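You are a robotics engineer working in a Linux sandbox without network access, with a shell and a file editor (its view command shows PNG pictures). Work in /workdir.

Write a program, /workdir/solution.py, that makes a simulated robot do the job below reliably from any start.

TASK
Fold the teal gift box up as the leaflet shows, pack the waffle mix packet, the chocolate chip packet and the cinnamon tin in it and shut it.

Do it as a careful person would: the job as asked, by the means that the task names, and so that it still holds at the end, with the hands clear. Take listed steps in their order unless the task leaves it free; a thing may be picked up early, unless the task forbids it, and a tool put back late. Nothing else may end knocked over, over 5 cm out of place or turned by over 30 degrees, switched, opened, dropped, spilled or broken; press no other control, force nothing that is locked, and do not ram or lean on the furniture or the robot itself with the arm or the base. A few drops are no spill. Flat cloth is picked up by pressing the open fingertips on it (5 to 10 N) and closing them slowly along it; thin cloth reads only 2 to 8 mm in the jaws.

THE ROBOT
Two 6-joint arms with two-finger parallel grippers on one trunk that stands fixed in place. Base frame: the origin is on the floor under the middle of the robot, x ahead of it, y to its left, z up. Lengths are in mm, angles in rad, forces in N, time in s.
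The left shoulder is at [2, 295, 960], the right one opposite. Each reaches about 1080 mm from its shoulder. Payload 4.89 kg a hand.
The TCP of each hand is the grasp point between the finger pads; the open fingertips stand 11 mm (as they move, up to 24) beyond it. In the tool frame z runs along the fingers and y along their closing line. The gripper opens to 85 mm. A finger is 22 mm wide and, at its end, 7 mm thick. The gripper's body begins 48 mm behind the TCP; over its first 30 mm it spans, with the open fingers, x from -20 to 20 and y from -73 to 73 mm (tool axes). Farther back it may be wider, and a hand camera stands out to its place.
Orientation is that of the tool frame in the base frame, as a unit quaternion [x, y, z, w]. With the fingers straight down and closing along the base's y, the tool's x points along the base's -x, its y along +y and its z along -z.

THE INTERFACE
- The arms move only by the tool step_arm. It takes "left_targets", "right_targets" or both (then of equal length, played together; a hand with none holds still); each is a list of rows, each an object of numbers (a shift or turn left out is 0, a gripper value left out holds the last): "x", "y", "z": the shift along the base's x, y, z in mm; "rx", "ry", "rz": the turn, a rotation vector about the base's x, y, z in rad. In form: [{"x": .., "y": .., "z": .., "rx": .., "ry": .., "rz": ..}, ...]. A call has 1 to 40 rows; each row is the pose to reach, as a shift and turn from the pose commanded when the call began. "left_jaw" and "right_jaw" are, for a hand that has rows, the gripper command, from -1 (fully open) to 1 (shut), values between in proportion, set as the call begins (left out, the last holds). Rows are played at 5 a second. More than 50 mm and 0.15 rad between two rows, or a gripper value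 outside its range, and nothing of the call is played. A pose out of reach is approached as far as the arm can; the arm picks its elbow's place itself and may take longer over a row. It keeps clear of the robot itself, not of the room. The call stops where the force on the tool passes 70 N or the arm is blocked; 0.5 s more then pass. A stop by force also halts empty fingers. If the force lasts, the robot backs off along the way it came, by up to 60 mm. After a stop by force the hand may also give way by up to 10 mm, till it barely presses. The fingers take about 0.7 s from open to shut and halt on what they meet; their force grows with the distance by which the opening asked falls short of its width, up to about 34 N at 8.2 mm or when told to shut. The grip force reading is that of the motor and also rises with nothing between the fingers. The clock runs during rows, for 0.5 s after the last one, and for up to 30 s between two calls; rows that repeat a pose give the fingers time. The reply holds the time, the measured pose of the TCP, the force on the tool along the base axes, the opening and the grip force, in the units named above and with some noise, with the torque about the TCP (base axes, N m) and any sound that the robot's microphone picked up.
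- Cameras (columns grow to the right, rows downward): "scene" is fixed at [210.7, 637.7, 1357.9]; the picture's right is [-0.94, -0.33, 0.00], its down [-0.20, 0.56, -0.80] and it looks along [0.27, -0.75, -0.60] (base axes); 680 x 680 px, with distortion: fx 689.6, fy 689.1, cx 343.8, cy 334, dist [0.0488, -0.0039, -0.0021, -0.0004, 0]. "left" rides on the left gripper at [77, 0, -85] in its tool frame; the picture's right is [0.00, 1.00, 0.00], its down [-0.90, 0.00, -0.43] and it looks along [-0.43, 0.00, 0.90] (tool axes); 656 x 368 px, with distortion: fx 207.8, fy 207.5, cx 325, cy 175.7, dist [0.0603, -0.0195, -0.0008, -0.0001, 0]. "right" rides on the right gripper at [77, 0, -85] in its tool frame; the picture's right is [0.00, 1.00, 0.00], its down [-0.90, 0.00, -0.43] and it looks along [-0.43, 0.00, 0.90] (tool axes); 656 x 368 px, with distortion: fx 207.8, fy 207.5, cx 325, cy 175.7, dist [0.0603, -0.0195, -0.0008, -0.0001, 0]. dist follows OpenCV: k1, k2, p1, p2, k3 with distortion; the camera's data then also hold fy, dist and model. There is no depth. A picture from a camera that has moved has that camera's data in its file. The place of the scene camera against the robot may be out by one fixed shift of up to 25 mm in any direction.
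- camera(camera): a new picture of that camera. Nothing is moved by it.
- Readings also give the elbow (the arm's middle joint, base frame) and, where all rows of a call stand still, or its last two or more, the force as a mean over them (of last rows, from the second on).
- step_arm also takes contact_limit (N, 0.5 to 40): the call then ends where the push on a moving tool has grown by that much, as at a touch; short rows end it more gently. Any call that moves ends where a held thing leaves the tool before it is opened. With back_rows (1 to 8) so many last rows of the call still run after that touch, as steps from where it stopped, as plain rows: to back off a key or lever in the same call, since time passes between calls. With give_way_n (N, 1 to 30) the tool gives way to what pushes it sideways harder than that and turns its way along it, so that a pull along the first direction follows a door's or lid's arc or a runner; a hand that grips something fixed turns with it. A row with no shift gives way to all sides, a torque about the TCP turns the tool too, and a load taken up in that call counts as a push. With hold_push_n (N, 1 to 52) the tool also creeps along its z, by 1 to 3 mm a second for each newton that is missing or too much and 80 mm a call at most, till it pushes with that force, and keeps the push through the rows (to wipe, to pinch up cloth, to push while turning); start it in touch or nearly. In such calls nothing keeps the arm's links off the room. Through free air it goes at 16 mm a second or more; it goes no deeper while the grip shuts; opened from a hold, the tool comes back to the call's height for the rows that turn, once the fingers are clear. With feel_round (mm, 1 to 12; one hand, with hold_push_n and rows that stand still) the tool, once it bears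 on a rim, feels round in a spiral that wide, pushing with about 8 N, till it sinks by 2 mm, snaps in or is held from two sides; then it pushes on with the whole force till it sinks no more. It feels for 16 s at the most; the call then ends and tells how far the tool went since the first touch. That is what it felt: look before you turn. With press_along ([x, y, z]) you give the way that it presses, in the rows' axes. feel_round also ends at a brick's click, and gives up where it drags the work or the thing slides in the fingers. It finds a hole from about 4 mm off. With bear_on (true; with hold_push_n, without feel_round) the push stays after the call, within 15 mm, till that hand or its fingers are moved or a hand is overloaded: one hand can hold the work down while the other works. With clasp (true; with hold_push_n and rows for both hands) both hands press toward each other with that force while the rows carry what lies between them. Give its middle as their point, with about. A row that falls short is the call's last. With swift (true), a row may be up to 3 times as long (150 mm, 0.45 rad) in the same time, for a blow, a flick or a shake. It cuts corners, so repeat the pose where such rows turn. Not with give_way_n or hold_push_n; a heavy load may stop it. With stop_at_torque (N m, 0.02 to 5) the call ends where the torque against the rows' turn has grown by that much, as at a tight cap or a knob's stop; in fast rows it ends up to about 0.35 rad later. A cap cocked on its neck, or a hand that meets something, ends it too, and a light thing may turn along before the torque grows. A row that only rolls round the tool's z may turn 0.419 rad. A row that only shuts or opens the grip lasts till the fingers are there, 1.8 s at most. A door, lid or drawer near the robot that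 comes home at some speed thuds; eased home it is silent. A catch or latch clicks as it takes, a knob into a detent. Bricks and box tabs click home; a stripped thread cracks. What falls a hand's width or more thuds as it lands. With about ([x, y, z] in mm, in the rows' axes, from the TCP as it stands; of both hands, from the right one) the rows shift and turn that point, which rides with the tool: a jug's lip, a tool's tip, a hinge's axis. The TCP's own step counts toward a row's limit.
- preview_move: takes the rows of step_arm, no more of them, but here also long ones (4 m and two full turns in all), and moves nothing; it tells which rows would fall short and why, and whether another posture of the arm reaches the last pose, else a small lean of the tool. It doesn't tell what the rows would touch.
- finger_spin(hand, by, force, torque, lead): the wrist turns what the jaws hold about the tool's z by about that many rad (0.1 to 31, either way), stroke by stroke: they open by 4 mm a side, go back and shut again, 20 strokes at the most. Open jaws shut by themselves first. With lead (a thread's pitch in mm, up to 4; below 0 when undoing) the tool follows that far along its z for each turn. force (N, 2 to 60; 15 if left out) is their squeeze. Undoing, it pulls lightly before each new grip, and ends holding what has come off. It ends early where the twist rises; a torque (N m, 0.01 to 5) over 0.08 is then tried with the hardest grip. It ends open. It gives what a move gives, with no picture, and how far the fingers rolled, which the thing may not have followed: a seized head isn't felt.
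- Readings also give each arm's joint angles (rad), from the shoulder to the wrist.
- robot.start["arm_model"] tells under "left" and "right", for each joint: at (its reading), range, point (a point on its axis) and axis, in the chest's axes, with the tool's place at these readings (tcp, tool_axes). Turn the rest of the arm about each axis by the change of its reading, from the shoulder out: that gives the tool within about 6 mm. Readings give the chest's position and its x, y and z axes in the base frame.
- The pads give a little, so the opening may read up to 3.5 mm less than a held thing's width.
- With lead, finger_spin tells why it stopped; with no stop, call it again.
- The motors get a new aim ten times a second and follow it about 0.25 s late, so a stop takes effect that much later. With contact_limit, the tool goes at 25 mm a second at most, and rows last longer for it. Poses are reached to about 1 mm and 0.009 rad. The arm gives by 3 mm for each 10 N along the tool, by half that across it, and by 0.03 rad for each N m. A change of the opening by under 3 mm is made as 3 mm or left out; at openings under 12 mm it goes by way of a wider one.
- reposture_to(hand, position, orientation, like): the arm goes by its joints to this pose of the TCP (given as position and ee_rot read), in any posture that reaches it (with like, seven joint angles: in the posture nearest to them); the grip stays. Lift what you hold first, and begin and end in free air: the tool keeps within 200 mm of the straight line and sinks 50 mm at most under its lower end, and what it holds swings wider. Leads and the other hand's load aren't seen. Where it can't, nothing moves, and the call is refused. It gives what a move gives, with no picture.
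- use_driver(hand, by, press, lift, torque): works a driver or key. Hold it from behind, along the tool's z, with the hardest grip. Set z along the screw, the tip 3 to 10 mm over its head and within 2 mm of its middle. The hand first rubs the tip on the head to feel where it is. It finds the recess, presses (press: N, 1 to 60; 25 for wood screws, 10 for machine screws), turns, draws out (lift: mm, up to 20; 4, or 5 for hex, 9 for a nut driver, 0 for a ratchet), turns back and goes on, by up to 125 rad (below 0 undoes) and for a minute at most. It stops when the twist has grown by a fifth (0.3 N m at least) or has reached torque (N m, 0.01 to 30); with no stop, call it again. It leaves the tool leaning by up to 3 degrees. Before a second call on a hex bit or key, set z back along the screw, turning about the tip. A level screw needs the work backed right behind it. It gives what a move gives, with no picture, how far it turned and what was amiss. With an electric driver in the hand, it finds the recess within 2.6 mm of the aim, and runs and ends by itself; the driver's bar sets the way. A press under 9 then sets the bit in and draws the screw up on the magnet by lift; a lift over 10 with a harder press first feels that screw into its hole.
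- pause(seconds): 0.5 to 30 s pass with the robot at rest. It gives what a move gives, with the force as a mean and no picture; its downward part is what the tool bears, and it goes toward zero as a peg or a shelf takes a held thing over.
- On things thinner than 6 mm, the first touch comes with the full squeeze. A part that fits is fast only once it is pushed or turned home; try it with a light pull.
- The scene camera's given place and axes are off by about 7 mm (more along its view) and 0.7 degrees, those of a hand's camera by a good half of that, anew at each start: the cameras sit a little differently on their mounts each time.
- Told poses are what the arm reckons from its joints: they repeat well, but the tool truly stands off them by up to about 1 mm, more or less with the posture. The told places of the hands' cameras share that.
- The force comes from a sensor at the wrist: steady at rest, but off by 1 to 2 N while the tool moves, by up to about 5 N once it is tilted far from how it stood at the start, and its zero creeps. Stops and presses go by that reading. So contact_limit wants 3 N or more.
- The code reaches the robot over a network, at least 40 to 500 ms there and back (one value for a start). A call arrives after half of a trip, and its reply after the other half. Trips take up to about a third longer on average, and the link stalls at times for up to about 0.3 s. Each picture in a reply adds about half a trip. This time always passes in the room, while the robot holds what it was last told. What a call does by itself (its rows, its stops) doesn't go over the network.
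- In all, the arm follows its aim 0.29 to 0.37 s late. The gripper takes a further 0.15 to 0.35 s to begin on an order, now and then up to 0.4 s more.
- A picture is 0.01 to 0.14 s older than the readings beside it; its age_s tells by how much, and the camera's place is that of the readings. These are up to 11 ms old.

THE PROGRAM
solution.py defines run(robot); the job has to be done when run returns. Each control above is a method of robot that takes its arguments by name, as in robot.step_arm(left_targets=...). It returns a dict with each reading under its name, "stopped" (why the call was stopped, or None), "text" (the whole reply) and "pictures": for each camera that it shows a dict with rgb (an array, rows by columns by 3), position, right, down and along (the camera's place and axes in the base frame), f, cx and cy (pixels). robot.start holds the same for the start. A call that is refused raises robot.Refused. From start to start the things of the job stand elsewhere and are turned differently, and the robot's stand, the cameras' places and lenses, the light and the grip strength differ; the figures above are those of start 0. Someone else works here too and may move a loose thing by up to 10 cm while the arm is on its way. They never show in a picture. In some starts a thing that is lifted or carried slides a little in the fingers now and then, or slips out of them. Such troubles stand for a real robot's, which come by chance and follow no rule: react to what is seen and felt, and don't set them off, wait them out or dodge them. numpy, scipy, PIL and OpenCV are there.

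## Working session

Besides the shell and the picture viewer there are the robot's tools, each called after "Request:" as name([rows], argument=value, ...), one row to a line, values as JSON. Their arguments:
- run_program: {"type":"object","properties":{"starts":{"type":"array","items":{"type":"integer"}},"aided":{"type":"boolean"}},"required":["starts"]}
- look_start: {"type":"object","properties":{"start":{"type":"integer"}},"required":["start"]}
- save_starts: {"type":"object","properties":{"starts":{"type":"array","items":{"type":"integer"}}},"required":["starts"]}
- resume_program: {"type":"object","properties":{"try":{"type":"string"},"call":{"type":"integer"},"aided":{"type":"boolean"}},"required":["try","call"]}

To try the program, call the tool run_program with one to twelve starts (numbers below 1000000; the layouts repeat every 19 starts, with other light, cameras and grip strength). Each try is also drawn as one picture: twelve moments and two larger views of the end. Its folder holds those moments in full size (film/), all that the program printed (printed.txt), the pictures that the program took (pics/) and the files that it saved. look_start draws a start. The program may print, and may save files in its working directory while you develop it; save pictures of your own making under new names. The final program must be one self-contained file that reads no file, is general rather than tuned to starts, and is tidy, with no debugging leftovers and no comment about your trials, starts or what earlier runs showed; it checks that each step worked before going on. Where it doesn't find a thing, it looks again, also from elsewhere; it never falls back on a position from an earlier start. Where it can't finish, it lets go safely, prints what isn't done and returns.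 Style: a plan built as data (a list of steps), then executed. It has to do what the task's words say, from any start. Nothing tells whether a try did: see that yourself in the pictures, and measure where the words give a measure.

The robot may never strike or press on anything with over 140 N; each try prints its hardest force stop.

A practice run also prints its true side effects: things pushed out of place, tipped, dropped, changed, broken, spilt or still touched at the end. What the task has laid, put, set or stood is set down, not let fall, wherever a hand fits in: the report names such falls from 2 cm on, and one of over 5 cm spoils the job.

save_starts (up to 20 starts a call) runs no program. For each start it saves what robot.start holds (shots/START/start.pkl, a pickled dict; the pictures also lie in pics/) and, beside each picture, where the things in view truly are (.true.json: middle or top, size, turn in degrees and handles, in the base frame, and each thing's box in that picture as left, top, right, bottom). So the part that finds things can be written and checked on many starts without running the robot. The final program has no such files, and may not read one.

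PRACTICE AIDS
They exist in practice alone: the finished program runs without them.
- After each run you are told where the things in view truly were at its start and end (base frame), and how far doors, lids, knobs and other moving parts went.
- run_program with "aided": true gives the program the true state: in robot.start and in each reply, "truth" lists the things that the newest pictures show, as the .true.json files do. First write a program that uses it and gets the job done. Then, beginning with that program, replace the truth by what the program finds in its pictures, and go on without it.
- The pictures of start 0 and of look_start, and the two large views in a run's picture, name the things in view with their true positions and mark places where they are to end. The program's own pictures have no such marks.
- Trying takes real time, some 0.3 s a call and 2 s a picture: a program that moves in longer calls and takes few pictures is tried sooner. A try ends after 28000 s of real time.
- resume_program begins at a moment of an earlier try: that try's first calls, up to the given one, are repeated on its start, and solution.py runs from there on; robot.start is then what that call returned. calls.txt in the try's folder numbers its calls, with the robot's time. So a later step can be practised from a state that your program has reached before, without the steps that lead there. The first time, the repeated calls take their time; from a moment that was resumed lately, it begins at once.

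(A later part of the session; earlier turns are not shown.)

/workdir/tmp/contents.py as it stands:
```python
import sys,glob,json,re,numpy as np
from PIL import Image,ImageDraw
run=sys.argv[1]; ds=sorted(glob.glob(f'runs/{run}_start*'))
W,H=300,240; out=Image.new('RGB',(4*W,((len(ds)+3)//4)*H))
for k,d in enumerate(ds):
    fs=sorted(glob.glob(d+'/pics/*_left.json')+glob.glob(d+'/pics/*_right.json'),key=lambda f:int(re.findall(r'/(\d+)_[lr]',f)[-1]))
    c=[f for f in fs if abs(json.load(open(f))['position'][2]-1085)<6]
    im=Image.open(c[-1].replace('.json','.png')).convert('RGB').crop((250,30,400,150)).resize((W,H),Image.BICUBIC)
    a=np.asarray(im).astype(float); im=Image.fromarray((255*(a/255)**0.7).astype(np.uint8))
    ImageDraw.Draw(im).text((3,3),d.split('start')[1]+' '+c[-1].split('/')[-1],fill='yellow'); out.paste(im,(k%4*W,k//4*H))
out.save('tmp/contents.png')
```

```bash
cd /workdir && cmp solution.py tmp/final_1830.py && python3 tmp/contents.py 070 && ls runs/070_start1028/pics | grep png | tail -14; tail -62 runs/070_start1028/calls.txt | cut -c1-150
```

```text
432_left.png
437_left.png
438_right.png
451_right.png
465_left.png
485_left.png
487_right.png
489_left.png
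491_right.png
507_left.png
509_right.png
518_left.png
522_left.png
523_right.png
412 814.5 s step_arm
413 816.0 s step_arm
414 817.2 s step_arm
415 818.2 s step_arm
416 820.8 s step_arm
417 820.9 s camera
418 825.2 s step_arm
419 831.2 s step_arm
420 832.8 s step_arm
421 834.7 s step_arm
422 837.1 s step_arm
423 839.5 s step_arm
424 842.6 s step_arm
425 845.7 s step_arm
426 847.4 s step_arm
427 849.6 s step_arm
428 850.6 s step_arm
429 852.5 s step_arm
430 854.9 s step_arm
431 856.1 s step_arm
432 857.3 s step_arm
433 858.5 s step_arm
434 860.1 s step_arm
435 863.0 s step_arm
436 863.1 s camera
437 865.5 s step_arm
438 865.7 s camera
439 869.0 s step_arm
440 869.1 s camera
441 870.6 s step_arm
442 870.7 s camera
443 881.6 s step_arm
444 883.6 s step_arm
445 886.5 s step_arm
446 888.8 s step_arm
447 891.6 s step_arm
448 893.5 s step_arm
449 895.6 s step_arm
450 897.0 s step_arm
451 898.2 s step_arm
452 899.4 s step_arm
453 900.5 s step_arm
454 901.5 s step_arm
455 903.3 s step_arm
456 905.3 s step_arm
457 905.4 s camera
458 906.9 s step_arm
459 907.0 s camera
460 911.0 s step_arm
461 913.8 s step_arm
462 916.3 s step_arm
463 919.4 s step_arm
464 921.0 s step_arm
465 924.4 s step_arm
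466 925.8 s step_arm
467 927.8 s step_arm
468 928.0 s camera
469 929.9 s step_arm
470 931.1 s step_arm
471 932.7 s step_arm
472 932.9 s camera
473 933.1 s camera
```

View /workdir/tmp/contents.png

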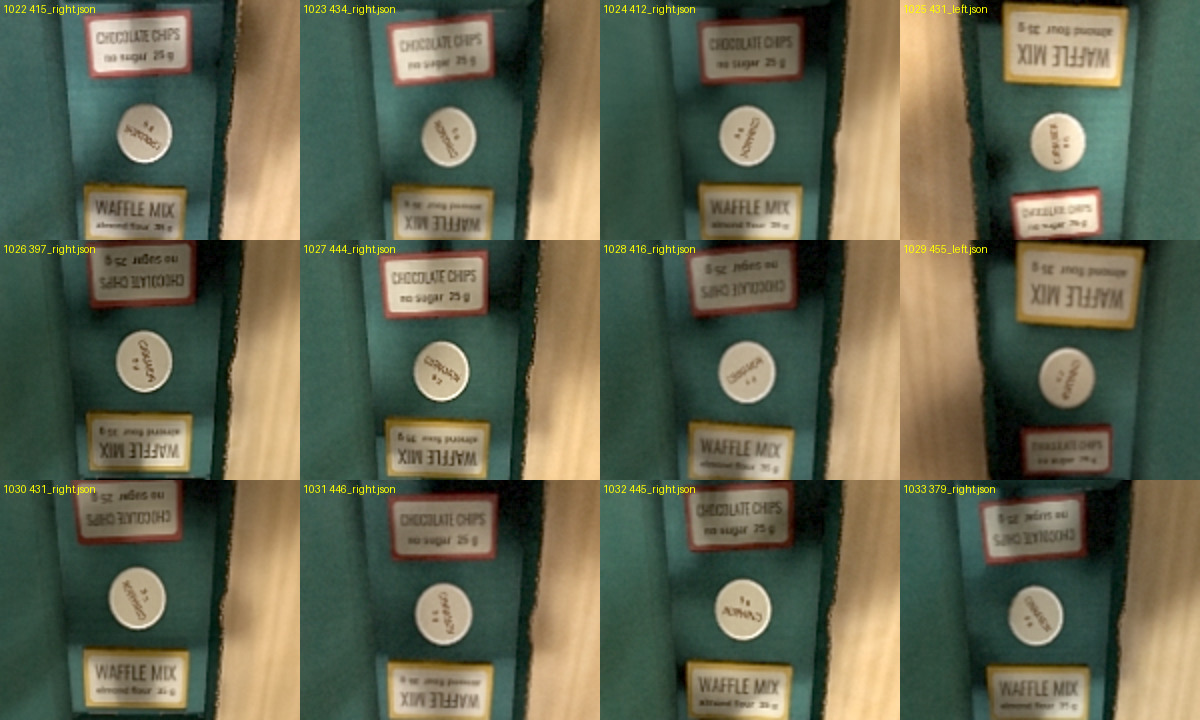

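View /workdir/runs/070_start1028/film.png

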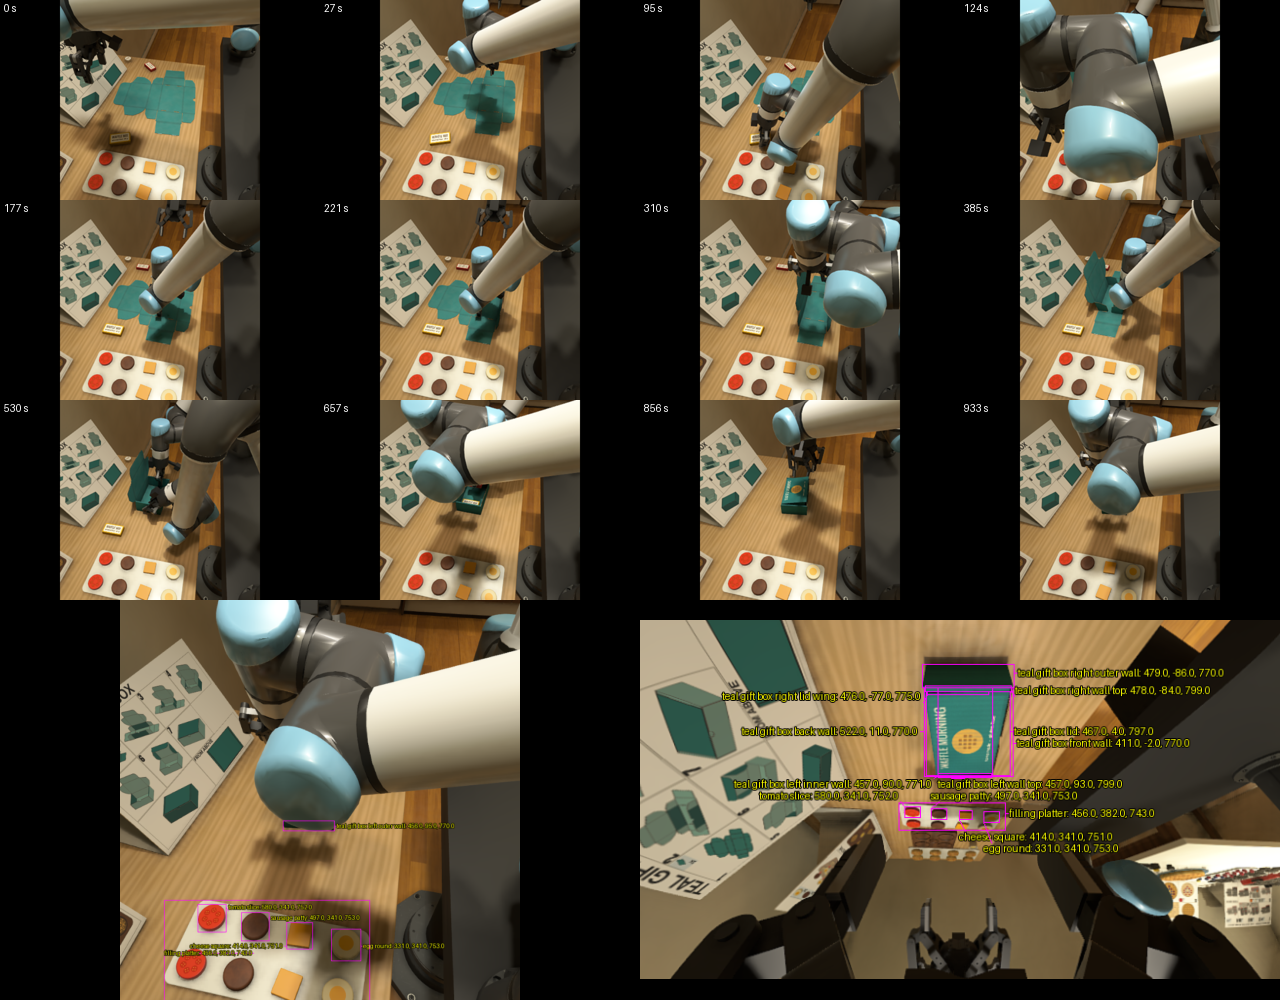

